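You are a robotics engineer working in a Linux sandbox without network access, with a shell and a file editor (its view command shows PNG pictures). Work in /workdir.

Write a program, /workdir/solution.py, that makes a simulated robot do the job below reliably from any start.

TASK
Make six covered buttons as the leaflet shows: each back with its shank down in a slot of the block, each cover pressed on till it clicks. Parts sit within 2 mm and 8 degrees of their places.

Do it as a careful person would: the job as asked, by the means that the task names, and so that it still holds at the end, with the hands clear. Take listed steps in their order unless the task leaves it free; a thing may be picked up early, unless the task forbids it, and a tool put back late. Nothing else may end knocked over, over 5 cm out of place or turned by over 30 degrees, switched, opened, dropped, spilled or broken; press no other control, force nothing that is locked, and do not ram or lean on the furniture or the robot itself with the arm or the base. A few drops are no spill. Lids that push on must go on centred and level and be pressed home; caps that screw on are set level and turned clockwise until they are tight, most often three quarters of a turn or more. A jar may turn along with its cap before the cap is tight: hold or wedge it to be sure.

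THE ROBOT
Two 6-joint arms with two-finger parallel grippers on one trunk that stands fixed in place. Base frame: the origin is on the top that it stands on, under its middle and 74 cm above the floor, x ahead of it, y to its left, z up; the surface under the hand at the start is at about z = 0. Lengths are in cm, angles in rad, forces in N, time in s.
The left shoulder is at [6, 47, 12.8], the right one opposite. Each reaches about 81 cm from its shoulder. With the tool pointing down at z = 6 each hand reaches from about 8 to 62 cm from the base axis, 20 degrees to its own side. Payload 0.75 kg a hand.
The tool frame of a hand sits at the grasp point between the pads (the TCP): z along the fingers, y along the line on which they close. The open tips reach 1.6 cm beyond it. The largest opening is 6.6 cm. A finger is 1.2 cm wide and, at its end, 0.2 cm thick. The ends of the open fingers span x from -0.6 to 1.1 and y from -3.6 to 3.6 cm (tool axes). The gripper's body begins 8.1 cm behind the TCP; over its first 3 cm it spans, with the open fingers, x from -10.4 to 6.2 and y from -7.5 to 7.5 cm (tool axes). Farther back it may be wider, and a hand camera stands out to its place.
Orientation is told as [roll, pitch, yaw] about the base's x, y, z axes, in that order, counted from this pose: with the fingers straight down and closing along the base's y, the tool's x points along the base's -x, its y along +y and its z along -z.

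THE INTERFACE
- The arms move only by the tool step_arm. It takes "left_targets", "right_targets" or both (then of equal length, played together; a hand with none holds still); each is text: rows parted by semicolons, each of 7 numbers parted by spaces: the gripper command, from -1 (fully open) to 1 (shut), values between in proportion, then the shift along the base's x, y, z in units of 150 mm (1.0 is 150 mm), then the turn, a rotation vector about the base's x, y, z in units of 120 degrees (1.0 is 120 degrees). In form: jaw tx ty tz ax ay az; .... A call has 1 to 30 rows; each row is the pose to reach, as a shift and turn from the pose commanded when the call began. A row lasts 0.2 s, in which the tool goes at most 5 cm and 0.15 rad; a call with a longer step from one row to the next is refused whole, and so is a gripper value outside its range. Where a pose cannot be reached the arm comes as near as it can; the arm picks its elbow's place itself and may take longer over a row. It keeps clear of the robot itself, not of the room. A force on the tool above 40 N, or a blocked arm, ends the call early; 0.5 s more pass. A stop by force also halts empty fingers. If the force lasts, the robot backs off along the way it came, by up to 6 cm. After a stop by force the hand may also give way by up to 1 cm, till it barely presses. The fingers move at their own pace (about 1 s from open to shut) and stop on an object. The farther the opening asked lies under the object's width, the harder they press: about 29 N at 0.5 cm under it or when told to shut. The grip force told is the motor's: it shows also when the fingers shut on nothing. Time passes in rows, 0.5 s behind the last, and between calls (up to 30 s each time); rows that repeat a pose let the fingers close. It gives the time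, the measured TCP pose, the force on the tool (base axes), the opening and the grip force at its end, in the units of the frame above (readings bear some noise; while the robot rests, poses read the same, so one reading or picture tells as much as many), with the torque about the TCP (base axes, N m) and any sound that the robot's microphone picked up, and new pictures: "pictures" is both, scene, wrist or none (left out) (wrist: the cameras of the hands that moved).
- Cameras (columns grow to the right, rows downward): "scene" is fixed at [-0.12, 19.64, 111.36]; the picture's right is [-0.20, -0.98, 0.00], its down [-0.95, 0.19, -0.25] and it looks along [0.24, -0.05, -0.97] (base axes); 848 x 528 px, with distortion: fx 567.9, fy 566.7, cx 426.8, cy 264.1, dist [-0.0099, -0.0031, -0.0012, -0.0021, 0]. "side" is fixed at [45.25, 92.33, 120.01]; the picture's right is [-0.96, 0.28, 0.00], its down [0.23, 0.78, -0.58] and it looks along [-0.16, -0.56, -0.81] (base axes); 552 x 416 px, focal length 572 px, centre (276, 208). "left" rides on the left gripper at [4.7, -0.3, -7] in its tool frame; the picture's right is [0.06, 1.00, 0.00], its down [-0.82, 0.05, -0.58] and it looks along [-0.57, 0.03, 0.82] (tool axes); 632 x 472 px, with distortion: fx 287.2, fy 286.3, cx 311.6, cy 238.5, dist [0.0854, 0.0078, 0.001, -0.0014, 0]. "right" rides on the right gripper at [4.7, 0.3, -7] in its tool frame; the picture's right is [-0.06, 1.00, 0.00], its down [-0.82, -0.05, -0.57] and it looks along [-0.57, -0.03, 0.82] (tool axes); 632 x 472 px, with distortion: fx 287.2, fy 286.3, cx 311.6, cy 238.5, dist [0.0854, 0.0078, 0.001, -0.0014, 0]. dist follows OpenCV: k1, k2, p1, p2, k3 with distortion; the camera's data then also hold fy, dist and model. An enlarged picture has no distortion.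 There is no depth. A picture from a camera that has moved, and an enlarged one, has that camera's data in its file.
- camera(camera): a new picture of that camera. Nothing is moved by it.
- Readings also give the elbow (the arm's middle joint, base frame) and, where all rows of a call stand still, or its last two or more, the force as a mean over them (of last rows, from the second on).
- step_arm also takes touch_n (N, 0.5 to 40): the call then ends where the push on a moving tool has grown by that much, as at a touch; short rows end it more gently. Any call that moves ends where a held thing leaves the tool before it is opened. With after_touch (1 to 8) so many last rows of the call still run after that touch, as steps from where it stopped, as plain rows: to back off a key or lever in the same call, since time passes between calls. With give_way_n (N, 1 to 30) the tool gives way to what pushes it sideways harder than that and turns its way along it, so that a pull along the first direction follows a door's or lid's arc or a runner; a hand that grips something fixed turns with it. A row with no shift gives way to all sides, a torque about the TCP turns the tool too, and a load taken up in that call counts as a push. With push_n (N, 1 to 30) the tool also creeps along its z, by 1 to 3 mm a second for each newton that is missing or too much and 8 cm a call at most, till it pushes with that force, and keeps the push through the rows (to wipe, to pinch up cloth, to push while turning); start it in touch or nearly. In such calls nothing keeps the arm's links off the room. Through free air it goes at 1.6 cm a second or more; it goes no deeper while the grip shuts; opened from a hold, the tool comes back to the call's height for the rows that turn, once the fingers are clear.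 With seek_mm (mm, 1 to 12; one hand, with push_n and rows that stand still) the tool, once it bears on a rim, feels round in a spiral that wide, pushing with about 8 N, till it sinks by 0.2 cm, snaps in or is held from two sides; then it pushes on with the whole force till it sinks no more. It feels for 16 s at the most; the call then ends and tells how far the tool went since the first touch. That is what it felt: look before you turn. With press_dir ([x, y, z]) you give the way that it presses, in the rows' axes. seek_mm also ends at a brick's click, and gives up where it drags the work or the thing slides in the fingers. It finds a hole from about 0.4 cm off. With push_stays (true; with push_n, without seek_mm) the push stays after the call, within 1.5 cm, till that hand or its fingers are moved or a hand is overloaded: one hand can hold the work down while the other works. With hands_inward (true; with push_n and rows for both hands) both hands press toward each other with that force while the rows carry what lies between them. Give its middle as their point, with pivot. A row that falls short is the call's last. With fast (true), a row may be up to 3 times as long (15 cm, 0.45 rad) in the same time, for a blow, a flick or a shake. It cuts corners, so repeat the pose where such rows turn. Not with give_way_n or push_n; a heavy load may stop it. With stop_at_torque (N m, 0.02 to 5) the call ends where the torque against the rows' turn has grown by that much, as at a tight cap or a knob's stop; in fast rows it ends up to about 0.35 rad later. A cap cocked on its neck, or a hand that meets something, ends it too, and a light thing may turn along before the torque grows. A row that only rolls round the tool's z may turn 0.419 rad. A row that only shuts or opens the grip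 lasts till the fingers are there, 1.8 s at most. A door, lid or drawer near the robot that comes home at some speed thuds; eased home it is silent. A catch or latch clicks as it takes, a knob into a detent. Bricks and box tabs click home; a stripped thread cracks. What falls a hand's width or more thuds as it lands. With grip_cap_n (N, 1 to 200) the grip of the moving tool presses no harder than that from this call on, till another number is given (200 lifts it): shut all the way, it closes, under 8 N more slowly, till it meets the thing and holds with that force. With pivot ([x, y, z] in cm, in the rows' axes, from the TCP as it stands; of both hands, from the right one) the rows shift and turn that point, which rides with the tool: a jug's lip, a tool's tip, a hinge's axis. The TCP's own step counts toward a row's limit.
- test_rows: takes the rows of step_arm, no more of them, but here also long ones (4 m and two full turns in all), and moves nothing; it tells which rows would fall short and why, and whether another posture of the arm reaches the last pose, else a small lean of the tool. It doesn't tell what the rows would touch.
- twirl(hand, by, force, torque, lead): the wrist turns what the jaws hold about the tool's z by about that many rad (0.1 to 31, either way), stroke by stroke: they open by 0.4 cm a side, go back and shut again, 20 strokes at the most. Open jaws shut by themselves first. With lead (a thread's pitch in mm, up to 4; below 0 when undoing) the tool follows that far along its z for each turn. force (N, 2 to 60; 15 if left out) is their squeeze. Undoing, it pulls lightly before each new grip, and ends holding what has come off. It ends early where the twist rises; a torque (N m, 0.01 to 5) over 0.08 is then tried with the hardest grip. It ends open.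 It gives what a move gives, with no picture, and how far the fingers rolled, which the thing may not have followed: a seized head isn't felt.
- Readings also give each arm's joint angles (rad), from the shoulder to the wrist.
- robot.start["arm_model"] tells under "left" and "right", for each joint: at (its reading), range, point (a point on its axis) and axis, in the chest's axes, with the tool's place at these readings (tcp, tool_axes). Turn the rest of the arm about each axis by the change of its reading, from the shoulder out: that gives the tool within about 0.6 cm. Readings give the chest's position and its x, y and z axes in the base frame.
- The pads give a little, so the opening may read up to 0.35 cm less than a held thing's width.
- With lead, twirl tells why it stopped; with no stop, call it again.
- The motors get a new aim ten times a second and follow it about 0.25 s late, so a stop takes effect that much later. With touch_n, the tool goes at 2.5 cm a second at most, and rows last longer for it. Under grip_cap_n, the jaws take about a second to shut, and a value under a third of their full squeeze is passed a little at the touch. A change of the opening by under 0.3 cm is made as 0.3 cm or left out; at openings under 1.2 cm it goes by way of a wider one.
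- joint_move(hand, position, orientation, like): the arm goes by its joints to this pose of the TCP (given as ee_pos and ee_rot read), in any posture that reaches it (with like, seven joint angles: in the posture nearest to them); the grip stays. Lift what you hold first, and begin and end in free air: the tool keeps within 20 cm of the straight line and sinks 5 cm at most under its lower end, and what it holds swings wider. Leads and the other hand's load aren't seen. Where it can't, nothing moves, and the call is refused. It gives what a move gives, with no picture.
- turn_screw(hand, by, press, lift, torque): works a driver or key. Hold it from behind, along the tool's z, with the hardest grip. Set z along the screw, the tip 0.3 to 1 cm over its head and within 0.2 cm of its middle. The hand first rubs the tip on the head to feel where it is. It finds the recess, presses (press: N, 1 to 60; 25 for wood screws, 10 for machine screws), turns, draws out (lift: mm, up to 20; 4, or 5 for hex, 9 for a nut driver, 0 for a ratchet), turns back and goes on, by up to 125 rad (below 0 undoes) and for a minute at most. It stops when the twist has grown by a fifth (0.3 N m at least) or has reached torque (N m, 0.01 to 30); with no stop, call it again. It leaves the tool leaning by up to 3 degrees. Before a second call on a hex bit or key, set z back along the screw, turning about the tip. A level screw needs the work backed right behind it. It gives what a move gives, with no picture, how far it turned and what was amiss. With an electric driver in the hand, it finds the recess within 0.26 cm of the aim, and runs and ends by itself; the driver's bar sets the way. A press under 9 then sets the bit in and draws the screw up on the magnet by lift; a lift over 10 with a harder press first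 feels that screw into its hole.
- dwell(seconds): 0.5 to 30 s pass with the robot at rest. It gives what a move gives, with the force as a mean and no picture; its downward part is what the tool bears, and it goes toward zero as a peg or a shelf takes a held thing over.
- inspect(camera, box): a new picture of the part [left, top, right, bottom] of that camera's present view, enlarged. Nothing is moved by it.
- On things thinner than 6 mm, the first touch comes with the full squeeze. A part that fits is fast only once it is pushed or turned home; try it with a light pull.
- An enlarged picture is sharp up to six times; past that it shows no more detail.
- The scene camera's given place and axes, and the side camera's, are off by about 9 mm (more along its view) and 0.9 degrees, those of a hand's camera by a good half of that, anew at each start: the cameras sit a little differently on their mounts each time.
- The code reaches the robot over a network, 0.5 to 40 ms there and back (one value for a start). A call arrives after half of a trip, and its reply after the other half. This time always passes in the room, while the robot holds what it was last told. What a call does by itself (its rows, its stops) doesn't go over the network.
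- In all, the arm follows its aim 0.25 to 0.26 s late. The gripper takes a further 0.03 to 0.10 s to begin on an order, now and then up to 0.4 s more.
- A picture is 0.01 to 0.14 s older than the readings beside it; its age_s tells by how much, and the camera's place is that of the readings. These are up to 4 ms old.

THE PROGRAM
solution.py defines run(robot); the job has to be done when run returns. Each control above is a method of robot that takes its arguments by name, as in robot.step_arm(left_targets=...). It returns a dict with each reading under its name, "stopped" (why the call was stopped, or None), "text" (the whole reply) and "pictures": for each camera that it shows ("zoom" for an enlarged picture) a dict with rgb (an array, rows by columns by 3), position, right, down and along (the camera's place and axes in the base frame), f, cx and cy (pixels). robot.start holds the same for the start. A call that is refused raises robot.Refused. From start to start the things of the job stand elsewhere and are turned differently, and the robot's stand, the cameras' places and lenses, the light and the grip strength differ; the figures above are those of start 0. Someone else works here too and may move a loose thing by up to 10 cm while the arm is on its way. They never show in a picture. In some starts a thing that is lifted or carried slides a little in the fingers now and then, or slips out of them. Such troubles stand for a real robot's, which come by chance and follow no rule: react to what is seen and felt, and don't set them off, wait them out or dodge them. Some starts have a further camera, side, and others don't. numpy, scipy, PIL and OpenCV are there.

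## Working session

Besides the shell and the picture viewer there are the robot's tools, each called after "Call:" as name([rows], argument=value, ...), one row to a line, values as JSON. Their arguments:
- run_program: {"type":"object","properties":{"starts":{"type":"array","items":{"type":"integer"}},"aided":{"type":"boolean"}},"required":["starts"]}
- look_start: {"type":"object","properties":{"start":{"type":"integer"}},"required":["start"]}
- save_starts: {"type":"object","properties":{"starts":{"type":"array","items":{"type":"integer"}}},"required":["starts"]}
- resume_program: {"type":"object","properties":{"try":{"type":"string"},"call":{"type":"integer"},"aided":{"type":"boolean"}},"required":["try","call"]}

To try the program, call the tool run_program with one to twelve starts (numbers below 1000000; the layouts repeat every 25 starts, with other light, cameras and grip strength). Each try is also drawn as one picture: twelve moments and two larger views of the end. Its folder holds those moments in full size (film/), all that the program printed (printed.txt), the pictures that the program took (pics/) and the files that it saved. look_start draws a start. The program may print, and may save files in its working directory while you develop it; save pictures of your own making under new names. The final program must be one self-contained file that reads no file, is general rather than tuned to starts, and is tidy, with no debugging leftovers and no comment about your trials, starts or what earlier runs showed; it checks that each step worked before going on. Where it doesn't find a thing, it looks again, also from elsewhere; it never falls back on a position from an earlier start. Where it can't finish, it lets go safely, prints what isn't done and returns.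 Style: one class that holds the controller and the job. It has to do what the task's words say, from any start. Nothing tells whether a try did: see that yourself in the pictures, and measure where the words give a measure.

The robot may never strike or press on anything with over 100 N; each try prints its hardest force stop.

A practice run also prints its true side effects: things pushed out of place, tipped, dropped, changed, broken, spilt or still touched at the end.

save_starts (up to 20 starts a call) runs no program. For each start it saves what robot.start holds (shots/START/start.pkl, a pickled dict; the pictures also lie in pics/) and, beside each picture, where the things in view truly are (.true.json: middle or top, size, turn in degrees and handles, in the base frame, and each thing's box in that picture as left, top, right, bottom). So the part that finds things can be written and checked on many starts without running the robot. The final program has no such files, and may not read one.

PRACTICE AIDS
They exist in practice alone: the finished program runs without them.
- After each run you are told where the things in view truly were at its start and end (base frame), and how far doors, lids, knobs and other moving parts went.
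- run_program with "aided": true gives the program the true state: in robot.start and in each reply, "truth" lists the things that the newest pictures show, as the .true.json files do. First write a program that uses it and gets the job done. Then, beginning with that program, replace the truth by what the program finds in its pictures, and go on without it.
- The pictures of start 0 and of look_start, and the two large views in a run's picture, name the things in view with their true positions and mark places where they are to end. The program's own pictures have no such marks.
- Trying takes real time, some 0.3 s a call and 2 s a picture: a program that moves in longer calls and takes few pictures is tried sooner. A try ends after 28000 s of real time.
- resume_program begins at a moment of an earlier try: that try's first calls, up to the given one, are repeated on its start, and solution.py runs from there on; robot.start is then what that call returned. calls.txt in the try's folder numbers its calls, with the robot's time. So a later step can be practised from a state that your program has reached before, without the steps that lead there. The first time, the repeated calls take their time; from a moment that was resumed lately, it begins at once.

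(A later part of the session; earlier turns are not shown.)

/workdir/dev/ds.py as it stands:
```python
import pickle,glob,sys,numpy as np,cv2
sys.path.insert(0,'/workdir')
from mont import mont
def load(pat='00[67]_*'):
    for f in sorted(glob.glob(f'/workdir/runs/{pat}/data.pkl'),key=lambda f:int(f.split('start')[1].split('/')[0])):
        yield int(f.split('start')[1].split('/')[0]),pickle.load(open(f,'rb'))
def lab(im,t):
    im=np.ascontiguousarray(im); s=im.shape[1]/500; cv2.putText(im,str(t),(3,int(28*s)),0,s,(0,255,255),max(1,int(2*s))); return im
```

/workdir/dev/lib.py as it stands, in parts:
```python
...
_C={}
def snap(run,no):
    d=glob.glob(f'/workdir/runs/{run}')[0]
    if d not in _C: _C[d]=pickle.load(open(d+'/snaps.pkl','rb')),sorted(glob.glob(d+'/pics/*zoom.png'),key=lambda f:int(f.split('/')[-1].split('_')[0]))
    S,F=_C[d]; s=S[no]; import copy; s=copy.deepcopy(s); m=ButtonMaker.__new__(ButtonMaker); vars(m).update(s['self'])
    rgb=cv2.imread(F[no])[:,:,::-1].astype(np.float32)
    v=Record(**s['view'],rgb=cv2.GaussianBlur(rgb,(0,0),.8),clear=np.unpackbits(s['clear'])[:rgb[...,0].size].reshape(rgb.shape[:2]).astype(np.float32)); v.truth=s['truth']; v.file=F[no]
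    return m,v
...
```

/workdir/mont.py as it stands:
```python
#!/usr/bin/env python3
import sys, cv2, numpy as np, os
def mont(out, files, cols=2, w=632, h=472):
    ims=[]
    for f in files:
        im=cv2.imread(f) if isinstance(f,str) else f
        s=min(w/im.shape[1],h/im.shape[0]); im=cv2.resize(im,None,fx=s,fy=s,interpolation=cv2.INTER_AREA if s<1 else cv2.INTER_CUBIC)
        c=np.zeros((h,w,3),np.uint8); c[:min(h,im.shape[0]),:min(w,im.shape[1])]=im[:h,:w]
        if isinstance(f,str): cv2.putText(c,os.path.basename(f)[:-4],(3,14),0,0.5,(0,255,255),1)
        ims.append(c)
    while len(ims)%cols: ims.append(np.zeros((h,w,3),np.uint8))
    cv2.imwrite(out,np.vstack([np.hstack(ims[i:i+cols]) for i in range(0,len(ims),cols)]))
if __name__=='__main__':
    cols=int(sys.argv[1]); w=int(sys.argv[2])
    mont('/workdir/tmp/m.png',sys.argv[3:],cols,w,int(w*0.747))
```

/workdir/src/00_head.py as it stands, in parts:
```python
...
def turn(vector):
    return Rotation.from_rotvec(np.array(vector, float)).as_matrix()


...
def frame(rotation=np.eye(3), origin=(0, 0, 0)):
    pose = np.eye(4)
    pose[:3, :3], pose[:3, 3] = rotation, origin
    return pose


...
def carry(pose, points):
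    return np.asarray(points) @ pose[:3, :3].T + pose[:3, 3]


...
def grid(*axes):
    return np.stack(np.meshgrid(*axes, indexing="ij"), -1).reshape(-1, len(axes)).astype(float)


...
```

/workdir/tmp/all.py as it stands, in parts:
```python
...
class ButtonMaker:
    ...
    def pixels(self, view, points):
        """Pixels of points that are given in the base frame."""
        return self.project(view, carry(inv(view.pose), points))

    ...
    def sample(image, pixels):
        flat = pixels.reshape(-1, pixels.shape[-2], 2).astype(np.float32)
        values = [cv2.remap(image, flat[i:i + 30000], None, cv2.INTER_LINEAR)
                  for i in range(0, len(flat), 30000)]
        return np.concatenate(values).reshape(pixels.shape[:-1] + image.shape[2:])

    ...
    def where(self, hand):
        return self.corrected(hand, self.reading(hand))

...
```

Call:
run_program(starts=[108,111,112,113,114,115,116,117,118,122,123,103], aided=true)

```text
start 108: the program ran to its end; ended at 820 s after 474 calls; force stops 0; side effects: none; picture: runs/016_start108/film.png
truly, at the start (base frame, cm): large button back middle [17.9, 21.5, 0.8], turned 152.0 degrees; large button back middle [37.3, 41.1, 1.6], turned -6.0 degrees; large button back middle [25.6, 33.6, 1.6], turned 27.0 degrees; small button back middle [38.0, 48.3, 1.6], turned -6.0 degrees; small button back middle [52.0, 43.2, 0.8], turned 14.0 degrees; small button back middle [39.2, 32.2, 1.5], turned 101.0 degrees; blue button cover middle [47.0, -13.2, 0.7], turned -6.0 degrees; yellow button cover middle [21.4, -7.1, 0.7], turned -24.0 degrees; red button cover middle [20.6, 10.6, 0.7], turned 4.0 degrees; green button cover middle [29.7, -18.2, 1.5], turned -90.0 degrees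; pink button cover middle [37.7, -11.0, 1.5], turned -90.0 degrees; orange button cover middle [49.7, -22.2, 0.7], turned 45.0 degrees; cover board middle [33.7, -11.0, 0.4], turned -90.0 degrees; button block middle [33.7, 14.0, 1.0], turned -90.0 degrees; back board middle [33.3, 41.5, 0.8], turned -96.0 degrees; button leaflet middle [54.5, 14.5, 13.3], turned -90.0 degrees
truly, at the end (base frame, cm): large button back middle [36.8, 7.2, 2.0], turned -90.0 degrees; large button back middle [36.8, 20.8, 2.0], turned 90.0 degrees; large button back middle [36.8, 14.0, 2.0], turned 90.0 degrees; small button back middle [30.2, 20.8, 2.0], turned -90.0 degrees; small button back middle [30.2, 14.0, 2.0], turned -90.0 degrees; small button back middle [30.2, 7.2, 2.0], turned -90.0 degrees; blue button cover middle [36.8, 20.8, 2.8], turned 173.0 degrees; yellow button cover middle [36.8, 14.0, 2.8], turned -25.0 degrees; red button cover middle [36.8, 7.2, 2.8], turned 34.0 degrees; green button cover middle [30.2, 20.8, 2.8], turned -16.0 degrees; pink button cover middle [30.2, 14.0, 2.8], turned 14.0 degrees; orange button cover middle [30.2, 7.2, 2.8], turned 107.0 degrees; orange neckerchief middle [36.4, -47.4, 2.0], its own corners [[34.7, -60.5, 0.1], [40.9, -47.5, 0.1], [42.8, -33.0, 0.1], [24.0, -45.4, 0.1]], 24% lying open; back board middle [33.3, 41.5, 0.8], turned -96.0 degrees; yellow t-shirt middle [32.5, 78.0, 2.2], its own corners (two of the hem, then the upper outer ends) [[37.5, 80.3, 0.3], [32.1, 77.4, 0.2], [29.3, 84.2, 0.1], [36.9, 66.5, 0.1]], the middle of its top edge [28.0, 74.5, 0.2], 22% lying open; button block middle [33.7, 14.0, 1.0], turned -90.0 degrees
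All six buttons are made.
907 s real, 97 pictures

start 111: the program ran to its end; ended at 814 s after 475 calls; force stops 0; side effects: none; picture: runs/016_start111/film.png
truly, at the start (base frame, cm): large button back middle [49.4, 53.0, 0.8], turned -55.0 degrees; large button back middle [37.7, 39.0, 1.6], turned 0.0 degrees; large button back middle [26.9, 29.5, 1.6], turned -33.0 degrees; small button back middle [37.7, 46.2, 1.6], turned 0.0 degrees; small button back middle [19.8, 6.1, 0.8], turned 90.0 degrees; small button back middle [56.3, 49.4, 0.8], turned 148.0 degrees; blue button cover middle [53.8, -25.4, 0.7], turned -114.0 degrees; yellow button cover middle [15.5, -5.7, 0.7], turned -143.0 degrees; red button cover middle [20.0, -17.5, 0.7], turned 14.0 degrees; green button cover middle [29.7, -18.2, 1.5], turned -90.0 degrees; pink button cover middle [37.7, -11.0, 1.5], turned -90.0 degrees; orange button cover middle [59.0, -18.4, 0.7], turned -87.0 degrees; cover board middle [33.7, -11.0, 0.4], turned -90.0 degrees; button block middle [33.7, 14.0, 1.0], turned -90.0 degrees; button leaflet middle [57.3, 11.8, 13.3], turned -78.0 degrees; back board middle [33.7, 39.0, 0.8], turned -90.0 degrees
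truly, at the end (base frame, cm): large button back middle [36.8, 14.0, 2.0], turned -90.0 degrees; large button back middle [36.8, 7.2, 2.0], turned 90.0 degrees; large button back middle [36.8, 20.8, 2.0], turned 90.0 degrees; small button back middle [30.2, 14.0, 2.0], turned 90.0 degrees; small button back middle [30.2, 7.2, 2.0], turned 89.0 degrees; small button back middle [30.2, 20.8, 2.0], turned 90.0 degrees; blue button cover middle [36.8, 20.8, 2.8], turned -56.0 degrees; yellow button cover middle [36.8, 14.0, 2.8], turned -100.0 degrees; red button cover middle [36.8, 7.2, 2.8], turned 42.0 degrees; green button cover middle [30.2, 20.8, 2.8], turned -33.0 degrees; pink button cover middle [30.2, 14.0, 2.8], turned -31.0 degrees; orange button cover middle [30.2, 7.2, 2.8], turned 110.0 degrees; orange neckerchief middle [36.4, -47.4, 2.0], its own corners [[34.7, -60.5, 0.1], [40.9, -47.5, 0.1], [42.8, -33.0, 0.1], [24.0, -45.4, 0.1]], 24% lying open; back board middle [33.8, 39.0, 0.8], turned -90.0 degrees; yellow t-shirt middle [32.5, 78.0, 2.2], its own corners (two of the hem, then the upper outer ends) [[37.5, 80.3, 0.3], [32.1, 77.4, 0.2], [29.3, 84.2, 0.1], [36.9, 66.5, 0.1]], the middle of its top edge [28.0, 74.5, 0.2], 22% lying open; button block middle [33.7, 14.0, 1.0], turned -90.0 degrees
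All six buttons are made.
878 s real, 98 pictures

start 112: the program ran to its end; ended at 806 s after 501 calls; force stops 0; side effects: none; picture: runs/016_start112/film.png
truly, at the start (base frame, cm): large button back middle [22.1, 49.5, 1.6], turned -79.0 degrees; large button back middle [32.7, 39.0, 1.6], turned 0.0 degrees; large button back middle [15.0, 9.6, 0.8], turned 7.0 degrees; small button back middle [32.7, 46.2, 1.6], turned 0.0 degrees; small button back middle [17.4, 32.6, 0.8], turned -118.0 degrees; small button back middle [39.8, 54.0, 0.8], turned 84.0 degrees; blue button cover middle [11.6, -20.6, 0.7], turned -24.0 degrees; yellow button cover middle [15.2, -6.4, 0.7], turned 37.0 degrees; red button cover middle [31.9, -21.9, 1.5], turned 49.0 degrees; green button cover middle [24.7, -18.2, 1.5], turned -90.0 degrees; pink button cover middle [32.7, -11.0, 1.5], turned -90.0 degrees; orange button cover middle [48.5, -12.3, 0.7], turned -116.0 degrees; cover board middle [28.7, -11.0, 0.4], turned -90.0 degrees; button block middle [28.7, 14.0, 1.0], turned -90.0 degrees; button leaflet middle [50.7, 14.7, 13.3], turned -94.0 degrees; back board middle [28.7, 39.0, 0.8], turned -90.0 degrees
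truly, at the end (base frame, cm): large button back middle [31.8, 20.8, 2.0], turned -90.0 degrees; large button back middle [31.8, 14.0, 2.0], turned 90.0 degrees; large button back middle [31.8, 7.2, 2.0], turned 90.0 degrees; small button back middle [25.2, 14.0, 2.0], turned 90.0 degrees; small button back middle [25.2, 7.2, 2.0], turned -90.0 degrees; small button back middle [25.2, 20.8, 2.0], turned 90.0 degrees; blue button cover middle [31.8, 20.8, 2.8], turned 21.0 degrees; yellow button cover middle [31.8, 14.0, 2.8], turned 66.0 degrees; red button cover middle [31.8, 7.2, 2.8], turned 18.0 degrees; green button cover middle [25.2, 20.8, 2.8], turned -45.0 degrees; pink button cover middle [25.2, 14.0, 2.8], turned -75.0 degrees; orange button cover middle [25.2, 7.2, 2.8], turned 34.0 degrees; orange neckerchief middle [31.4, -47.4, 2.0], its own corners [[29.7, -60.5, 0.1], [35.9, -47.5, 0.1], [37.8, -33.0, 0.1], [19.0, -45.4, 0.1]], 24% lying open; back board middle [28.7, 39.0, 0.8], turned -90.0 degrees; yellow t-shirt middle [27.5, 78.0, 2.2], its own corners (two of the hem, then the upper outer ends) [[32.5, 80.3, 0.3], [27.1, 77.4, 0.2], [24.3, 84.2, 0.1], [31.9, 66.5, 0.1]], the middle of its top edge [23.0, 74.5, 0.2], 22% lying open; button block middle [28.7, 14.0, 1.0], turned -90.0 degrees
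All six buttons are made.
890 s real, 96 pictures

start 113: the program ran to its end; ended at 730 s after 423 calls; force stops 0; side effects: none; picture: runs/016_start113/film.png
truly, at the start (base frame, cm): large button back middle [43.5, 38.7, 0.8], turned -49.0 degrees; large button back middle [32.7, 34.0, 1.6], turned 0.0 degrees; large button back middle [13.3, 18.6, 0.8], turned 164.0 degrees; small button back middle [32.7, 41.2, 1.6], turned 0.0 degrees; small button back middle [14.6, 26.0, 0.8], turned 30.0 degrees; small button back middle [24.9, 43.8, 1.5], turned -152.0 degrees; blue button cover middle [54.3, -23.8, 0.7], turned -29.0 degrees; yellow button cover middle [19.5, -8.2, 1.2], turned -170.0 degrees; red button cover middle [11.7, -11.8, 0.7], turned 63.0 degrees; green button cover middle [24.7, -23.2, 1.5], turned -90.0 degrees; pink button cover middle [32.7, -16.0, 1.5], turned -90.0 degrees; orange button cover middle [35.1, -6.9, 1.5], turned 125.0 degrees; button leaflet middle [50.6, 7.9, 13.3], turned -91.0 degrees; button block middle [28.7, 9.0, 1.0], turned -90.0 degrees; cover board middle [28.7, -16.0, 0.4], turned -90.0 degrees; back board middle [28.7, 34.0, 0.8], turned -90.0 degrees
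truly, at the end (base frame, cm): large button back middle [31.8, 15.8, 2.0], turned -90.0 degrees; large button back middle [31.8, 9.0, 2.0], turned 90.0 degrees; large button back middle [31.8, 2.2, 2.0], turned -90.0 degrees; small button back middle [25.2, 9.0, 2.0], turned 90.0 degrees; small button back middle [25.2, 2.2, 2.0], turned 90.0 degrees; small button back middle [25.2, 15.9, 2.0], turned -90.0 degrees; blue button cover middle [31.8, 15.8, 2.8], turned -75.0 degrees; yellow button cover middle [31.8, 9.0, 2.8], turned -157.0 degrees; red button cover middle [31.8, 2.2, 2.8], turned 93.0 degrees; green button cover middle [25.2, 15.9, 2.8], turned -61.0 degrees; pink button cover middle [25.2, 9.0, 2.8], turned -58.0 degrees; orange button cover middle [25.2, 2.2, 2.8], turned -85.0 degrees; orange neckerchief middle [31.4, -52.3, 2.0], its own corners [[29.8, -65.5, 0.1], [35.9, -52.4, 0.1], [37.8, -38.0, 0.1], [19.0, -50.4, 0.1]], 24% lying open; back board middle [28.6, 34.0, 0.8], turned -90.0 degrees; yellow t-shirt middle [27.5, 73.0, 2.2], its own corners (two of the hem, then the upper outer ends) [[32.5, 75.4, 0.3], [27.1, 72.4, 0.2], [24.2, 79.2, 0.1], [31.9, 61.5, 0.1]], the middle of its top edge [23.0, 69.5, 0.2], 22% lying open; cover board middle [28.8, -15.9, 0.4], turned -90.0 degrees
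Setback: the pink cover is not where it was seen.
All six buttons are made.
824 s real, 101 pictures

start 114: the program ran to its end; ended at 772 s after 479 calls; force stops 0; side effects: none; picture: runs/016_start114/film.png
truly, at the start (base frame, cm): large button back middle [19.4, 31.7, 0.8], turned -170.0 degrees; large button back middle [37.7, 39.0, 1.6], turned 0.0 degrees; large button back middle [32.8, 28.8, 1.6], turned -65.0 degrees; small button back middle [37.7, 46.2, 1.6], turned 0.0 degrees; small button back middle [38.3, 56.3, 0.8], turned 141.0 degrees; small button back middle [26.4, 48.8, 1.6], turned -124.0 degrees; blue button cover middle [12.2, 2.2, 0.7], turned -88.0 degrees; yellow button cover middle [27.5, -1.1, 1.4], turned 93.0 degrees; red button cover middle [50.9, -18.5, 0.7], turned 65.0 degrees; green button cover middle [28.8, -18.0, 1.5], turned -97.0 degrees; pink button cover middle [37.7, -11.9, 1.5], turned -97.0 degrees; orange button cover middle [19.4, 7.1, 0.7], turned 126.0 degrees; orange neckerchief middle [36.4, -47.4, 2.0], its own corners [[34.7, -60.5, 0.1], [40.9, -47.5, 0.1], [42.8, -33.0, 0.1], [24.0, -45.4, 0.1]], 24% lying open; back board middle [33.7, 39.0, 0.8], turned -90.0 degrees; button block middle [33.7, 14.0, 1.0], turned -90.0 degrees; cover board middle [33.7, -11.4, 0.4], turned -97.0 degrees
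truly, at the end (base frame, cm): large button back middle [36.8, 14.0, 2.0], turned -90.0 degrees; large button back middle [36.8, 20.7, 2.0], turned 90.0 degrees; large button back middle [36.8, 7.1, 2.0], turned -90.0 degrees; small button back middle [30.2, 7.2, 2.0], turned 90.0 degrees; small button back middle [30.2, 20.8, 2.0], turned 90.0 degrees; small button back middle [30.2, 14.0, 2.0], turned -90.0 degrees; blue button cover middle [36.8, 20.7, 2.8], turned -103.0 degrees; yellow button cover middle [36.8, 14.0, 2.8], turned 80.0 degrees; red button cover middle [36.8, 7.1, 2.8], turned -145.0 degrees; green button cover middle [30.2, 20.8, 2.8], turned -36.0 degrees; pink button cover middle [30.2, 14.0, 2.8], turned -52.0 degrees; orange button cover middle [30.2, 7.2, 2.8], turned 138.0 degrees; orange neckerchief middle [36.4, -47.4, 2.0], its own corners [[34.7, -60.5, 0.1], [40.9, -47.5, 0.1], [42.8, -33.0, 0.1], [24.0, -45.4, 0.1]], 24% lying open; back board middle [33.8, 38.8, 0.8], turned -89.0 degrees; yellow t-shirt middle [32.5, 78.0, 2.2], its own corners (two of the hem, then the upper outer ends) [[37.5, 80.3, 0.3], [32.1, 77.4, 0.2], [29.3, 84.2, 0.1], [36.9, 66.5, 0.1]], the middle of its top edge [28.0, 74.5, 0.2], 22% lying open; button block middle [33.7, 14.0, 1.0], turned -90.0 degrees
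Setback: the orange cover is not where it was seen.
All six buttons are made.
870 s real, 104 pictures

start 115: the program ran to its end; ended at 815 s after 484 calls; force stops 0; side effects: none; picture: runs/016_start115/film.png
truly, at the start (base frame, cm): large button back middle [47.1, 37.5, 0.8], turned -170.0 degrees; large button back middle [37.7, 34.0, 1.6], turned 0.0 degrees; large button back middle [14.7, 19.0, 0.8], turned -132.0 degrees; small button back middle [37.7, 41.2, 1.6], turned 0.0 degrees; small button back middle [58.0, 42.6, 0.8], turned 170.0 degrees; small button back middle [40.1, 58.8, 0.8], turned 144.0 degrees; blue button cover middle [54.3, -19.7, 0.7], turned -154.0 degrees; yellow button cover middle [18.4, 3.0, 0.7], turned -176.0 degrees; red button cover middle [29.7, -16.0, 1.5], turned -90.0 degrees; green button cover middle [29.7, -23.2, 1.5], turned -90.0 degrees; pink button cover middle [37.7, -16.0, 1.5], turned -90.0 degrees; orange button cover middle [47.3, -20.3, 0.7], turned -176.0 degrees; back board middle [33.7, 34.0, 0.8], turned -90.0 degrees; button block middle [33.7, 9.0, 1.0], turned -90.0 degrees; cover board middle [33.7, -16.0, 0.4], turned -90.0 degrees; button leaflet middle [56.9, 11.0, 13.3], turned -95.0 degrees
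truly, at the end (base frame, cm): large button back middle [36.8, 15.8, 2.0], turned -89.0 degrees; large button back middle [36.8, 9.0, 2.0], turned 90.0 degrees; small button back middle [30.2, 2.3, 2.0], turned 90.0 degrees; small button back middle [30.2, 9.1, 2.0], turned 90.0 degrees; small button back middle [30.2, 15.8, 2.0], turned 90.0 degrees; blue button cover middle [36.8, 15.8, 2.8], turned 26.0 degrees; yellow button cover middle [36.8, 9.0, 2.8], turned -146.0 degrees; red button cover middle [36.8, 2.2, 2.8], turned -75.0 degrees; green button cover middle [30.2, 15.8, 2.8], turned -31.0 degrees; pink button cover middle [30.2, 9.1, 2.8], turned -46.0 degrees; orange button cover middle [30.2, 2.3, 2.8], turned -102.0 degrees; orange neckerchief middle [36.4, -52.3, 2.0], its own corners [[34.8, -65.5, 0.1], [40.9, -52.4, 0.1], [42.8, -38.0, 0.1], [24.0, -50.4, 0.1]], 24% lying open; back board middle [33.7, 34.0, 0.8], turned -90.0 degrees; yellow t-shirt middle [32.5, 73.0, 2.2], its own corners (two of the hem, then the upper outer ends) [[37.5, 75.4, 0.3], [32.1, 72.4, 0.2], [29.2, 79.2, 0.1], [36.9, 61.5, 0.2]], the middle of its top edge [28.0, 69.5, 0.2], 22% lying open; cover board middle [33.7, -16.0, 0.4], turned -90.0 degrees; button block middle [33.7, 9.0, 1.0], turned -90.0 degrees
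All six buttons are made.
885 s real, 98 pictures

start 116: the program ran to its end; ended at 793 s after 464 calls; force stops 0; side effects: none; picture: runs/016_start116/film.png
truly, at the start (base frame, cm): large button back middle [50.7, 48.5, 0.8], turned 112.0 degrees; large button back middle [32.7, 34.0, 1.6], turned 0.0 degrees; large button back middle [28.6, 57.4, 0.8], turned 42.0 degrees; small button back middle [32.7, 41.2, 1.6], turned 0.0 degrees; small button back middle [20.8, 36.6, 1.6], turned 125.0 degrees; small button back middle [48.3, 42.3, 0.8], turned 63.0 degrees; blue button cover middle [16.3, -26.3, 0.7], turned -10.0 degrees; yellow button cover middle [11.0, 0.5, 0.7], turned -13.0 degrees; red button cover middle [14.6, -7.1, 0.7], turned -137.0 degrees; green button cover middle [24.7, -23.2, 1.5], turned -90.0 degrees; pink button cover middle [32.7, -16.0, 1.5], turned -90.0 degrees; orange button cover middle [52.6, -21.5, 0.7], turned -8.0 degrees; cover board middle [28.7, -16.0, 0.4], turned -90.0 degrees; back board middle [28.7, 34.0, 0.8], turned -90.0 degrees; button leaflet middle [51.9, 9.3, 13.3], turned -94.0 degrees; button block middle [28.7, 9.0, 1.0], turned -90.0 degrees
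truly, at the end (base frame, cm): large button back middle [31.8, 9.0, 2.0], turned 90.0 degrees; large button back middle [31.8, 2.1, 2.0], turned 90.0 degrees; large button back middle [31.8, 15.8, 2.0], turned 90.0 degrees; small button back middle [25.2, 9.0, 2.0], turned 90.0 degrees; small button back middle [25.2, 2.2, 2.0], turned 90.0 degrees; small button back middle [25.2, 15.8, 2.0], turned 90.0 degrees; blue button cover middle [31.8, 15.8, 2.8], turned 64.0 degrees; yellow button cover middle [31.8, 9.0, 2.8], turned -44.0 degrees; red button cover middle [31.8, 2.1, 2.8], turned -122.0 degrees; green button cover middle [25.2, 15.8, 2.8], turned -47.0 degrees; pink button cover middle [25.2, 9.0, 2.8], turned -30.0 degrees; orange button cover middle [25.2, 2.2, 2.8], turned 143.0 degrees; orange neckerchief middle [31.4, -52.4, 2.0], its own corners [[29.7, -65.5, 0.1], [35.9, -52.5, 0.1], [37.8, -38.0, 0.1], [19.0, -50.4, 0.1]], 24% lying open; back board middle [28.7, 34.0, 0.8], turned -90.0 degrees; yellow t-shirt middle [27.5, 73.0, 2.2], its own corners (two of the hem, then the upper outer ends) [[32.5, 75.3, 0.3], [27.1, 72.4, 0.2], [24.3, 79.2, 0.1], [31.9, 61.5, 0.1]], the middle of its top edge [23.0, 69.5, 0.2], 22% lying open; cover board middle [28.7, -16.0, 0.4], turned -90.0 degrees
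All six buttons are made.
875 s real, 97 pictures

start 117: the program ran to its end; ended at 816 s after 493 calls; force stops 0; side effects: none; picture: runs/016_start117/film.png
truly, at the start (base frame, cm): large button back middle [46.4, 53.0, 0.8], turned 135.0 degrees; large button back middle [32.7, 34.0, 1.6], turned 0.0 degrees; large button back middle [23.4, 32.2, 1.6], turned -155.0 degrees; small button back middle [32.7, 41.2, 1.6], turned 0.0 degrees; small button back middle [43.2, 41.3, 0.8], turned -37.0 degrees; small button back middle [36.4, 26.7, 1.6], turned 85.0 degrees; blue button cover middle [15.0, -17.8, 0.7], turned -123.0 degrees; yellow button cover middle [34.7, -6.5, 1.5], turned 45.0 degrees; red button cover middle [12.6, -25.4, 0.7], turned -61.0 degrees; green button cover middle [25.1, -22.2, 1.5], turned -91.0 degrees; pink button cover middle [33.3, -15.2, 1.5], turned -91.0 degrees; orange button cover middle [15.6, 12.6, 0.7], turned -161.0 degrees; button block middle [28.7, 9.0, 1.0], turned -90.0 degrees; cover board middle [29.3, -15.1, 0.4], turned -91.0 degrees; button leaflet middle [51.8, 8.4, 13.3], turned -88.0 degrees; back board middle [28.7, 34.0, 0.8], turned -90.0 degrees
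truly, at the end (base frame, cm): large button back middle [31.8, 15.8, 2.0], turned 90.0 degrees; large button back middle [31.8, 9.0, 2.0], turned 90.0 degrees; large button back middle [31.8, 2.2, 2.0], turned -90.0 degrees; small button back middle [25.2, 9.0, 2.0], turned 90.0 degrees; small button back middle [25.2, 15.8, 2.0], turned -90.0 degrees; small button back middle [25.2, 2.2, 2.0], turned -90.0 degrees; blue button cover middle [31.8, 15.8, 2.8], turned -78.0 degrees; yellow button cover middle [31.8, 9.0, 2.8], turned 43.0 degrees; red button cover middle [31.8, 2.2, 2.8], turned -32.0 degrees; green button cover middle [25.2, 15.8, 2.8], turned -33.0 degrees; pink button cover middle [25.2, 9.0, 2.8], turned 13.0 degrees; orange button cover middle [25.2, 2.2, 2.8], turned -146.0 degrees; orange neckerchief middle [31.4, -52.4, 2.0], its own corners [[29.7, -65.5, 0.1], [35.9, -52.5, 0.1], [37.8, -38.0, 0.1], [19.0, -50.4, 0.1]], 24% lying open; back board middle [28.2, 34.2, 0.8], turned -90.0 degrees; yellow t-shirt middle [27.5, 73.0, 2.2], its own corners (two of the hem, then the upper outer ends) [[32.5, 75.3, 0.3], [27.1, 72.4, 0.2], [24.3, 79.2, 0.1], [31.9, 61.5, 0.1]], the middle of its top edge [23.0, 69.5, 0.2], 22% lying open; cover board middle [29.3, -15.1, 0.4], turned -91.0 degrees
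All six buttons are made.
879 s real, 96 pictures

start 118: the program ran to its end; ended at 787 s after 460 calls; force stops 0; side effects: none; picture: runs/016_start118/film.png
truly, at the start (base frame, cm): large button back middle [50.5, 50.6, 0.8], turned 81.0 degrees; large button back middle [37.7, 39.0, 1.6], turned 0.0 degrees; large button back middle [19.8, 36.5, 0.8], turned 158.0 degrees; small button back middle [37.7, 46.2, 1.6], turned 0.0 degrees; small button back middle [28.5, 30.1, 1.6], turned 83.0 degrees; small button back middle [16.8, 10.3, 0.8], turned -11.0 degrees; blue button cover middle [50.6, -14.1, 0.7], turned 74.0 degrees; yellow button cover middle [16.9, -2.2, 0.7], turned 47.0 degrees; red button cover middle [22.1, -24.1, 0.7], turned -24.0 degrees; green button cover middle [31.1, -17.7, 1.5], turned -90.0 degrees; pink button cover middle [39.0, -10.5, 1.5], turned -90.0 degrees; orange button cover middle [34.4, -4.9, 1.5], turned -67.0 degrees; cover board middle [35.0, -10.5, 0.4], turned -90.0 degrees; button block middle [33.7, 14.0, 1.0], turned -90.0 degrees; back board middle [33.7, 39.0, 0.8], turned -90.0 degrees; button leaflet middle [57.8, 13.9, 13.3], turned -93.0 degrees
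truly, at the end (base frame, cm): large button back middle [36.8, 20.8, 2.0], turned 90.0 degrees; large button back middle [36.8, 7.3, 2.0], turned 90.0 degrees; large button back middle [36.8, 14.1, 2.0], turned 90.0 degrees; small button back middle [30.2, 20.9, 2.0], turned 90.0 degrees; small button back middle [30.2, 7.2, 2.0], turned 90.0 degrees; small button back middle [30.2, 14.0, 2.0], turned 90.0 degrees; blue button cover middle [36.8, 20.8, 2.8], turned -135.0 degrees; yellow button cover middle [36.8, 14.1, 2.8], turned 77.0 degrees; red button cover middle [36.8, 7.3, 2.8], turned 38.0 degrees; green button cover middle [30.2, 20.9, 2.8], turned -30.0 degrees; pink button cover middle [30.2, 14.0, 2.8], turned -45.0 degrees; orange button cover middle [30.2, 7.2, 2.8], turned -66.0 degrees; orange neckerchief middle [36.4, -47.3, 2.0], its own corners [[34.8, -60.5, 0.1], [40.9, -47.4, 0.1], [42.8, -33.0, 0.1], [24.0, -45.4, 0.1]], 24% lying open; back board middle [33.8, 39.0, 0.8], turned -90.0 degrees; yellow t-shirt middle [32.5, 78.0, 2.2], its own corners (two of the hem, then the upper outer ends) [[37.5, 80.4, 0.3], [32.1, 77.4, 0.2], [29.2, 84.2, 0.1], [36.9, 66.5, 0.1]], the middle of its top edge [28.0, 74.5, 0.2], 22% lying open; button block middle [33.7, 14.0, 1.0], turned -90.0 degrees
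Setback: the large back is not where it was seen.
All six buttons are made.
878 s real, 105 pictures

start 122: the program ran to its end; ended at 716 s after 439 calls; force stops 0; side effects: none; picture: runs/016_start122/film.png
truly, at the start (base frame, cm): large button back middle [50.3, 54.4, 0.8], turned -15.0 degrees; large button back middle [37.7, 44.0, 1.6], turned 0.0 degrees; large button back middle [34.6, 64.6, 0.8], turned -50.0 degrees; small button back middle [37.7, 51.2, 1.6], turned 0.0 degrees; small button back middle [20.0, 34.5, 0.8], turned -55.0 degrees; small button back middle [17.8, 4.7, 0.8], turned 143.0 degrees; blue button cover middle [49.3, -22.8, 0.7], turned 99.0 degrees; yellow button cover middle [25.4, 4.4, 1.2], turned 159.0 degrees; red button cover middle [48.7, -11.0, 0.7], turned 140.0 degrees; green button cover middle [29.7, -13.2, 1.5], turned -90.0 degrees; pink button cover middle [37.7, -6.0, 1.5], turned -90.0 degrees; orange button cover middle [17.8, -13.8, 0.7], turned 102.0 degrees; orange neckerchief middle [36.4, -42.4, 2.0], its own corners [[34.7, -55.5, 0.1], [40.9, -42.5, 0.1], [42.8, -28.0, 0.1], [24.0, -40.4, 0.1]], 24% lying open; back board middle [33.7, 44.0, 0.8], turned -90.0 degrees; button block middle [33.7, 19.0, 1.0], turned -90.0 degrees; button leaflet middle [58.2, 19.7, 13.3], turned -103.0 degrees
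truly, at the end (base frame, cm): large button back middle [36.8, 19.0, 2.0], turned -90.0 degrees; large button back middle [36.8, 12.2, 2.0], turned 90.0 degrees; large button back middle [36.8, 25.8, 2.0], turned -90.0 degrees; small button back middle [30.2, 19.0, 2.0], turned -90.0 degrees; small button back middle [30.2, 12.2, 2.0], turned -90.0 degrees; small button back middle [30.2, 25.8, 2.0], turned -90.0 degrees; blue button cover middle [36.8, 25.8, 2.8], turned 174.0 degrees; yellow button cover middle [36.8, 19.0, 2.8], turned 159.0 degrees; red button cover middle [36.8, 12.2, 2.8], turned -127.0 degrees; green button cover middle [30.2, 25.8, 2.8], turned -60.0 degrees; pink button cover middle [30.2, 19.0, 2.8], turned -75.0 degrees; orange button cover middle [30.2, 12.2, 2.8], turned 132.0 degrees; back board middle [33.7, 44.0, 0.8], turned -90.0 degrees; orange neckerchief middle [36.4, -42.4, 2.0], its own corners [[34.7, -55.5, 0.1], [40.9, -42.5, 0.1], [42.8, -28.0, 0.1], [24.0, -40.4, 0.1]], 24% lying open; button block middle [33.7, 19.0, 1.0], turned -90.0 degrees; yellow t-shirt middle [32.5, 83.0, 2.2], its own corners (two of the hem, then the upper outer ends) [[37.5, 85.3, 0.3], [32.1, 82.4, 0.2], [29.3, 89.2, 0.1], [36.9, 71.5, 0.1]], the middle of its top edge [28.0, 79.5, 0.2], 22% lying open
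All six buttons are made.
801 s real, 94 pictures

start 123: the program ran to its end; ended at 748 s after 447 calls; force stops 0; side effects: none; picture: runs/016_start123/film.png
truly, at the start (base frame, cm): large button back middle [45.9, 36.3, 0.8], turned 168.0 degrees; large button back middle [32.7, 34.0, 1.6], turned 0.0 degrees; large button back middle [19.5, 35.7, 0.8], turned 3.0 degrees; small button back middle [32.7, 41.2, 1.6], turned 0.0 degrees; small button back middle [22.1, 51.7, 0.8], turned -20.0 degrees; small button back middle [17.0, 25.3, 0.8], turned 10.0 degrees; blue button cover middle [16.6, -18.0, 0.7], turned 113.0 degrees; yellow button cover middle [15.1, 17.7, 0.7], turned 34.0 degrees; red button cover middle [24.5, -9.5, 1.5], turned 18.0 degrees; green button cover middle [24.7, -23.2, 1.5], turned -90.0 degrees; pink button cover middle [32.7, -16.0, 1.5], turned -90.0 degrees; orange button cover middle [34.6, -6.0, 1.5], turned 92.0 degrees; button block middle [28.7, 9.0, 1.0], turned -90.0 degrees; cover board middle [28.7, -16.0, 0.4], turned -90.0 degrees; button leaflet middle [48.9, 11.0, 13.3], turned -91.0 degrees; back board middle [28.7, 34.0, 0.8], turned -90.0 degrees
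truly, at the end (base frame, cm): large button back middle [31.8, 15.8, 2.0], turned -90.0 degrees; large button back middle [31.8, 2.2, 2.0], turned 90.0 degrees; large button back middle [31.8, 8.9, 2.0], turned -90.0 degrees; small button back middle [25.2, 9.0, 2.0], turned 90.0 degrees; small button back middle [25.2, 15.8, 2.0], turned -90.0 degrees; small button back middle [25.2, 2.2, 2.0], turned 89.0 degrees; blue button cover middle [31.8, 15.8, 2.8], turned 158.0 degrees; yellow button cover middle [31.8, 8.9, 2.8], turned 63.0 degrees; red button cover middle [31.8, 2.2, 2.8], turned 19.0 degrees; green button cover middle [25.2, 15.8, 2.8], turned -46.0 degrees; pink button cover middle [25.2, 9.0, 2.8], turned -45.0 degrees; orange button cover middle [25.2, 2.2, 2.8], turned 90.0 degrees; orange neckerchief middle [31.4, -52.4, 2.0], its own corners [[29.7, -65.5, 0.1], [35.9, -52.5, 0.1], [37.8, -38.0, 0.1], [19.0, -50.4, 0.1]], 24% lying open; back board middle [28.6, 33.6, 0.8], turned -89.0 degrees; yellow t-shirt middle [27.5, 73.0, 2.2], its own corners (two of the hem, then the upper outer ends) [[32.5, 75.3, 0.3], [27.1, 72.4, 0.2], [24.3, 79.2, 0.1], [31.9, 61.5, 0.1]], the middle of its top edge [23.0, 69.5, 0.2], 22% lying open; cover board middle [28.7, -16.0, 0.4], turned -90.0 degrees
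All six buttons are made.
852 s real, 94 pictures

start 103: the program ran to its end; ended at 787 s after 460 calls; force stops 0; side effects: none; picture: runs/016_start103/film.png
truly, at the start (base frame, cm): large button back middle [56.6, 41.7, 0.8], turned 140.0 degrees; large button back middle [37.7, 39.0, 1.6], turned 0.0 degrees; large button back middle [16.0, 7.2, 0.8], turned -46.0 degrees; small button back middle [37.7, 46.2, 1.6], turned 0.0 degrees; small button back middle [32.8, 30.0, 1.5], turned 62.0 degrees; small button back middle [46.9, 61.3, 0.8], turned -85.0 degrees; blue button cover middle [58.7, -13.9, 0.7], turned -154.0 degrees; yellow button cover middle [20.2, 17.4, 0.7], turned 131.0 degrees; red button cover middle [17.9, -24.8, 0.7], turned 63.0 degrees; green button cover middle [29.8, -19.6, 1.5], turned -88.0 degrees; pink button cover middle [37.6, -12.2, 1.5], turned -88.0 degrees; orange button cover middle [40.1, -3.3, 1.5], turned -50.0 degrees; back board middle [33.7, 39.0, 0.8], turned -90.0 degrees; cover board middle [33.6, -12.3, 0.4], turned -88.0 degrees; button block middle [33.7, 14.0, 1.0], turned -90.0 degrees; button leaflet middle [57.5, 12.7, 13.3], turned -84.0 degrees
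truly, at the end (base frame, cm): large button back middle [36.8, 20.9, 2.0], turned 90.0 degrees; large button back middle [36.8, 14.1, 2.0], turned 90.0 degrees; large button back middle [36.8, 7.2, 2.0], turned 90.0 degrees; small button back middle [30.2, 14.0, 2.0], turned 90.0 degrees; small button back middle [30.2, 7.3, 2.0], turned 90.0 degrees; small button back middle [30.2, 20.8, 2.0], turned -90.0 degrees; blue button cover middle [36.8, 20.9, 2.8], turned 42.0 degrees; yellow button cover middle [36.8, 14.1, 2.8], turned 146.0 degrees; red button cover middle [36.8, 7.2, 2.8], turned 122.0 degrees; green button cover middle [30.2, 20.8, 2.8], turned -29.0 degrees; pink button cover middle [30.2, 14.0, 2.8], turned -43.0 degrees; orange button cover middle [30.2, 7.3, 2.8], turned -48.0 degrees; orange neckerchief middle [36.4, -47.3, 2.0], its own corners [[34.8, -60.5, 0.1], [40.9, -47.4, 0.1], [42.8, -33.0, 0.1], [24.0, -45.4, 0.1]], 24% lying open; back board middle [33.7, 39.0, 0.8], turned -90.0 degrees; yellow t-shirt middle [32.5, 78.0, 2.2], its own corners (two of the hem, then the upper outer ends) [[37.5, 80.4, 0.3], [32.1, 77.4, 0.2], [29.2, 84.2, 0.1], [36.9, 66.5, 0.1]], the middle of its top edge [28.0, 74.5, 0.2], 22% lying open; button block middle [33.7, 14.0, 1.0], turned -90.0 degrees
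All six buttons are made.
871 s real, 96 pictures
```

View /workdir/runs/016_start115/film.png

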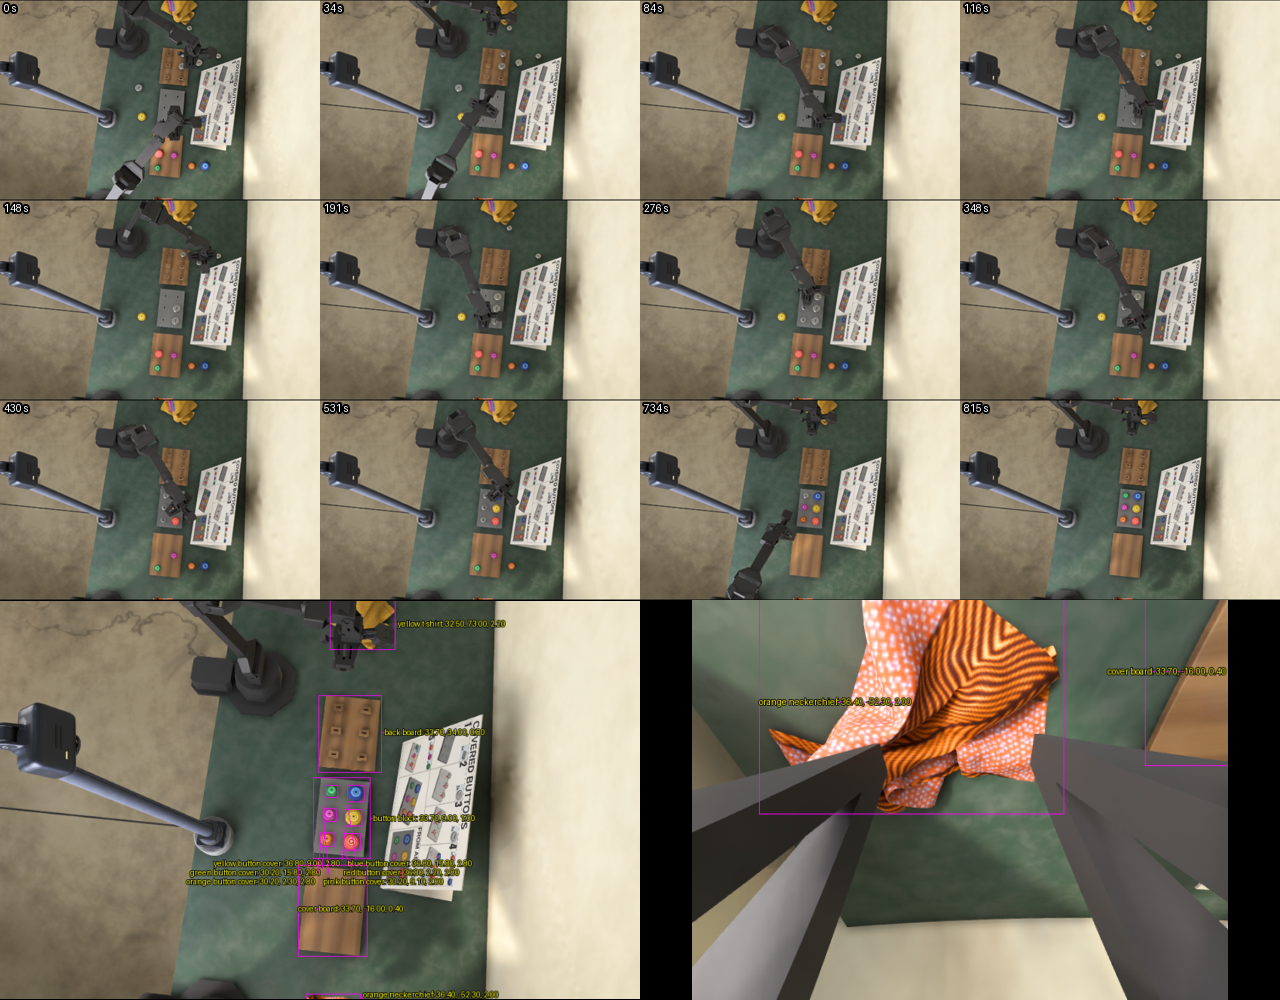

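```bash
cd /workdir && for d in runs/016_*; do echo "== $d  feel_in False: $(grep -c 'feel_in.*False' $d/log.txt) press: $(grep -c ' press(' $d/log.txt) snaps: $(grep -c "snap" $d/log.txt) other: $(grep ' ! ' $d/log.txt | grep -v snap | head -3 | cut -c1-150)"; grep SETBACK $d/log.txt | cut -c1-220; done; ls runs/016_start115; cat runs/016_start115/printed.txt
```

```text
== runs/016_start103  feel_in False: 0 press: 6 snaps: 6 other: 
== runs/016_start108  feel_in False: 0 press: 6 snaps: 6 other: 
== runs/016_start111  feel_in False: 0 press: 6 snaps: 6 other: 303     ! {'right hand out of reach, approached as far as the arm can': 'row 29 (row 29: joint 2, 3 at its end (1 is at the shoulder); short by 1.7 cm
== runs/016_start112  feel_in False: 0 press: 6 snaps: 6 other: 
== runs/016_start113  feel_in False: 0 press: 6 snaps: 6 other: 281     ! {'left hand out of reach, approached as far as the arm can': 'row 7 (row 7: the arm is stretched; short by 0.8 cm and 0.087 rad)'}
315   pick(right, pink cover[ 32.62 -15.43   2.3 ]t0y0m0.91) SETBACK the pink cover is not where it was seen pic70 gaps 6.6 6.6
== runs/016_start114  feel_in False: 1 press: 6 snaps: 6 other: 
316   pick(left, orange cover[20.11  7.34  1.5 ]t0y0m0.91) SETBACK the orange cover is not where it was seen pic65 gaps 6.55 5.67
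== runs/016_start115  feel_in False: 0 press: 6 snaps: 6 other: 
== runs/016_start116  feel_in False: 0 press: 6 snaps: 6 other: 
== runs/016_start117  feel_in False: 0 press: 6 snaps: 6 other: 
== runs/016_start118  feel_in False: 0 press: 6 snaps: 6 other: 
70   pick(left, large back[49.8  49.81  1.5 ]t0y-9m0.88) SETBACK the large back is not where it was seen pic24 gaps 6.55 6.6
== runs/016_start122  feel_in False: 0 press: 6 snaps: 6 other: 
== runs/016_start123  feel_in False: 0 press: 6 snaps: 6 other: 
calls.txt
film
film.png
log.txt
pics
printed.txt
snaps.pkl
solution.py
All six buttons are made.
885 s real, 98 pictures
```

```bash
cd /workdir && ls tmp | head -50; ls runs; ls runs/00[0-2]*/pics | head -40
```

```text
all.py
bench.pkl
c.txt
g0.png
g12.png
g16.png
g20.png
g24.png
g4.png
g8.png
kin.pkl
m.png
m2.png
mb.png
mc.png
partviews.pkl
rect0.png
rect3.png
src_v1
tr.py
truth.txt
003_start4
004_start4
005_start4
006_start10
006_start15
006_start2
006_start9
007_start13
007_start19
007_start22
007_start24
007_start3
007_start8
008_start4
009_start4
010_start22
010_start4
010_start9
011_start4
012_start4
012_start9
013_start3
013_start4
013_start9
014_start9
015_start0
015_start1
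015_start10
015_start19
015_start2
015_start20
015_start21
015_start24
015_start5
015_start6
015_start7
015_start9
016_start103
016_start108
016_start111
016_start112
016_start113
016_start114
016_start115
016_start116
016_start117
016_start118
016_start122
016_start123ls: cannot access 'runs/00[0-2]*/pics': No such file or directory
```

```bash
cd /workdir && ls pics | head; cat pic.py; cat dev/lib.py; ls runs/016_start115/pics | head -20
```

```text
#!/usr/bin/env python3
# ./pic.py cols width run:no,no,... run:no
import sys,glob,cv2
from mont import mont
ims=[]
for a in sys.argv[3:]:
    r,ns=a.split(':'); F=sorted(glob.glob(f'/workdir/runs/{r}/pics/*zoom.png'),key=lambda f:int(f.split('/')[-1].split('_')[0]))
    for n in ns.split(','):
        im=cv2.imread(F[int(n)]); cv2.putText(im,f'{r}:{n}',(4,24),0,.8,(0,255,255),2); ims.append(im)
mont('/workdir/tmp/m.png',ims,int(sys.argv[1]),int(sys.argv[2]),int(int(sys.argv[2])*.747))
import glob,sys
sys.path.insert(0,'/workdir/dev')
from ds import *
exec(compile(''.join(open(f).read() for f in sorted(glob.glob('/workdir/src/*.py'))),'/workdir/tmp/all.py','exec'))
open('/workdir/tmp/all.py','w').write(''.join(open(f).read() for f in sorted(glob.glob('/workdir/src/*.py'))))
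np.set_printoptions(precision=3,suppress=True,linewidth=170)
def draw(m,view,pose,outline,im=None,col=(0,0,255),r=1):
    if im is None: im=np.ascontiguousarray(view.rgb[:,:,::-1]).astype('uint8')
    for q in m.trace(view,pose,outline)[0]:
        if np.all(abs(q)<5000): cv2.circle(im,(int(round(q[0])),int(round(q[1]))),r,col,-1)
    return im
def maker(d):
    m=ButtonMaker.__new__(ButtonMaker); m.scene_error=np.eye(4); st=d['start']; m.state=dict(st); m.arms={}; m.robot=Record(start=st)
    for hand in HANDS:
        a=st['arm_model'][hand]; c=np.array([a['point'][1],a['point'][3],a['point'][5],a['tcp']]); p=st['pictures'][hand]
        cam=inv(m.reading(hand))@frame(Rotation.from_matrix(np.column_stack([p['right'],p['down'],p['along']])).as_matrix(),p['position'])
        m.arms[hand]=Record(shoulder=c[0]+st['chest position'],lengths=norm(np.diff(c,axis=0),axis=1),gap=OPEN,camera=cam,offsets=np.zeros(6))
    m.where=m.reading
    return m
def getview(m,p):
    m.state.update(p['read']); return m.as_view(p,p['cam'] if p['cam'] in HANDS else None)
_C={}
def snap(run,no):
    d=glob.glob(f'/workdir/runs/{run}')[0]
    if d not in _C: _C[d]=pickle.load(open(d+'/snaps.pkl','rb')),sorted(glob.glob(d+'/pics/*zoom.png'),key=lambda f:int(f.split('/')[-1].split('_')[0]))
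    S,F=_C[d]; s=S[no]; import copy; s=copy.deepcopy(s); m=ButtonMaker.__new__(ButtonMaker); vars(m).update(s['self'])
    rgb=cv2.imread(F[no])[:,:,::-1].astype(np.float32)
    v=Record(**s['view'],rgb=cv2.GaussianBlur(rgb,(0,0),.8),clear=np.unpackbits(s['clear'])[:rgb[...,0].size].reshape(rgb.shape[:2]).astype(np.float32)); v.truth=s['truth']; v.file=F[no]
    return m,v
def crop(m,v,kind,pose,size=400,ring=True,label=''):
    """pose in camera frame"""
    c=m.project(v,pose[:3,3]-0.3*pose[:3,2]); h=v.focal[0]/pose[2,3]*(RADIUS[kind]+.7); s=size/2/h
    im=cv2.warpAffine(v.rgb[:,:,::-1].copy(),np.array([[s,0,size/2-s*c[0]],[0,s,size/2-s*c[1]]]),(size,size),flags=cv2.INTER_CUBIC).clip(0,255).astype('uint8')
    if ring:
        for q in m.trace(v,pose,m.part_outline(kind,inv(pose)[:3,3]))[0][::2]: cv2.circle(im,tuple(np.round((q-c)*s+size/2).astype(int).tolist()),1,(255,0,255) if 'pink' not in kind and 'red' not in kind else (255,255,0),-1)
    cv2.putText(im,label,(3,14),0,.45,(0,255,255)); return im
def bench(f='/workdir/tmp/bench.pkl',want=lambda b:True):
    for b in pickle.load(open(f,'rb')):
        if want(b):
            yield Record(**{**vars(b),'view':Record(**{**vars(b.view),'rgb':b.view.rgb.astype(np.float32),'clear':b.view.clear.astype(np.float32)})})
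M0=ButtonMaker.__new__(ButtonMaker)
000_left.json
000_left.png
000_right.json
000_right.png
000_scene.json
000_scene.png
000_side.json
000_side.png
004_zoom.json
004_zoom.png
005_zoom.json
005_zoom.png
009_zoom.json
009_zoom.png
010_zoom.json
010_zoom.png
015_zoom.json
015_zoom.png
016_zoom.json
016_zoom.png
```

View /workdir/tmp/rect0.png

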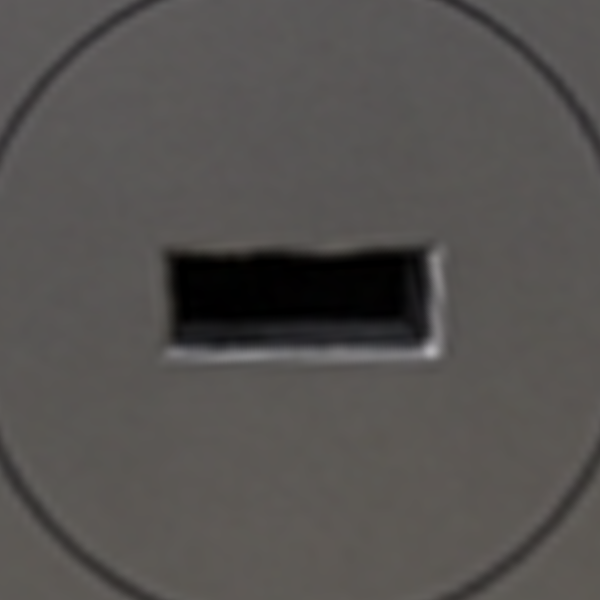

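```bash
cd /workdir/dev && cat > leaf.py <<'E'
from lib import *
import sys
ims=[]
for r in sys.argv[1:]:
    m,v=snap(r,0); S=_C[glob.glob(f'/workdir/runs/{r}')[0]][0] if False else pickle.load(open(f'/workdir/runs/{r}/snaps.pkl','rb'))
    acc=None
    for no in range(8,14):
        m,v=snap(r,no)
        if v.hand: continue
        us,vs=np.linspace(29.7,0,700),np.linspace(21,-21,990)
        pts=carry(m.leaflet@frame(turn(-1.1*Y)),grid(us,vs,[0]))
        px=m.pixels(v,pts).reshape(700,990,2)
        im=m.sample(cv2.imread(v.file).astype(np.float32),px)
        acc=im if acc is None else np.where(acc.sum(2,keepdims=True)>im.sum(2,keepdims=True)*0.9,acc,im)
    ims.append(acc)
cv2.imwrite('/workdir/tmp/m.png',np.hstack(ims))
E
python leaf.py 016_start123 016_start113
```

```text
[ WARN:0@2.497] global loadsave.cpp:1063 imwrite_ Unsupported depth image for selected encoder is fallbacked to CV_8U.
```

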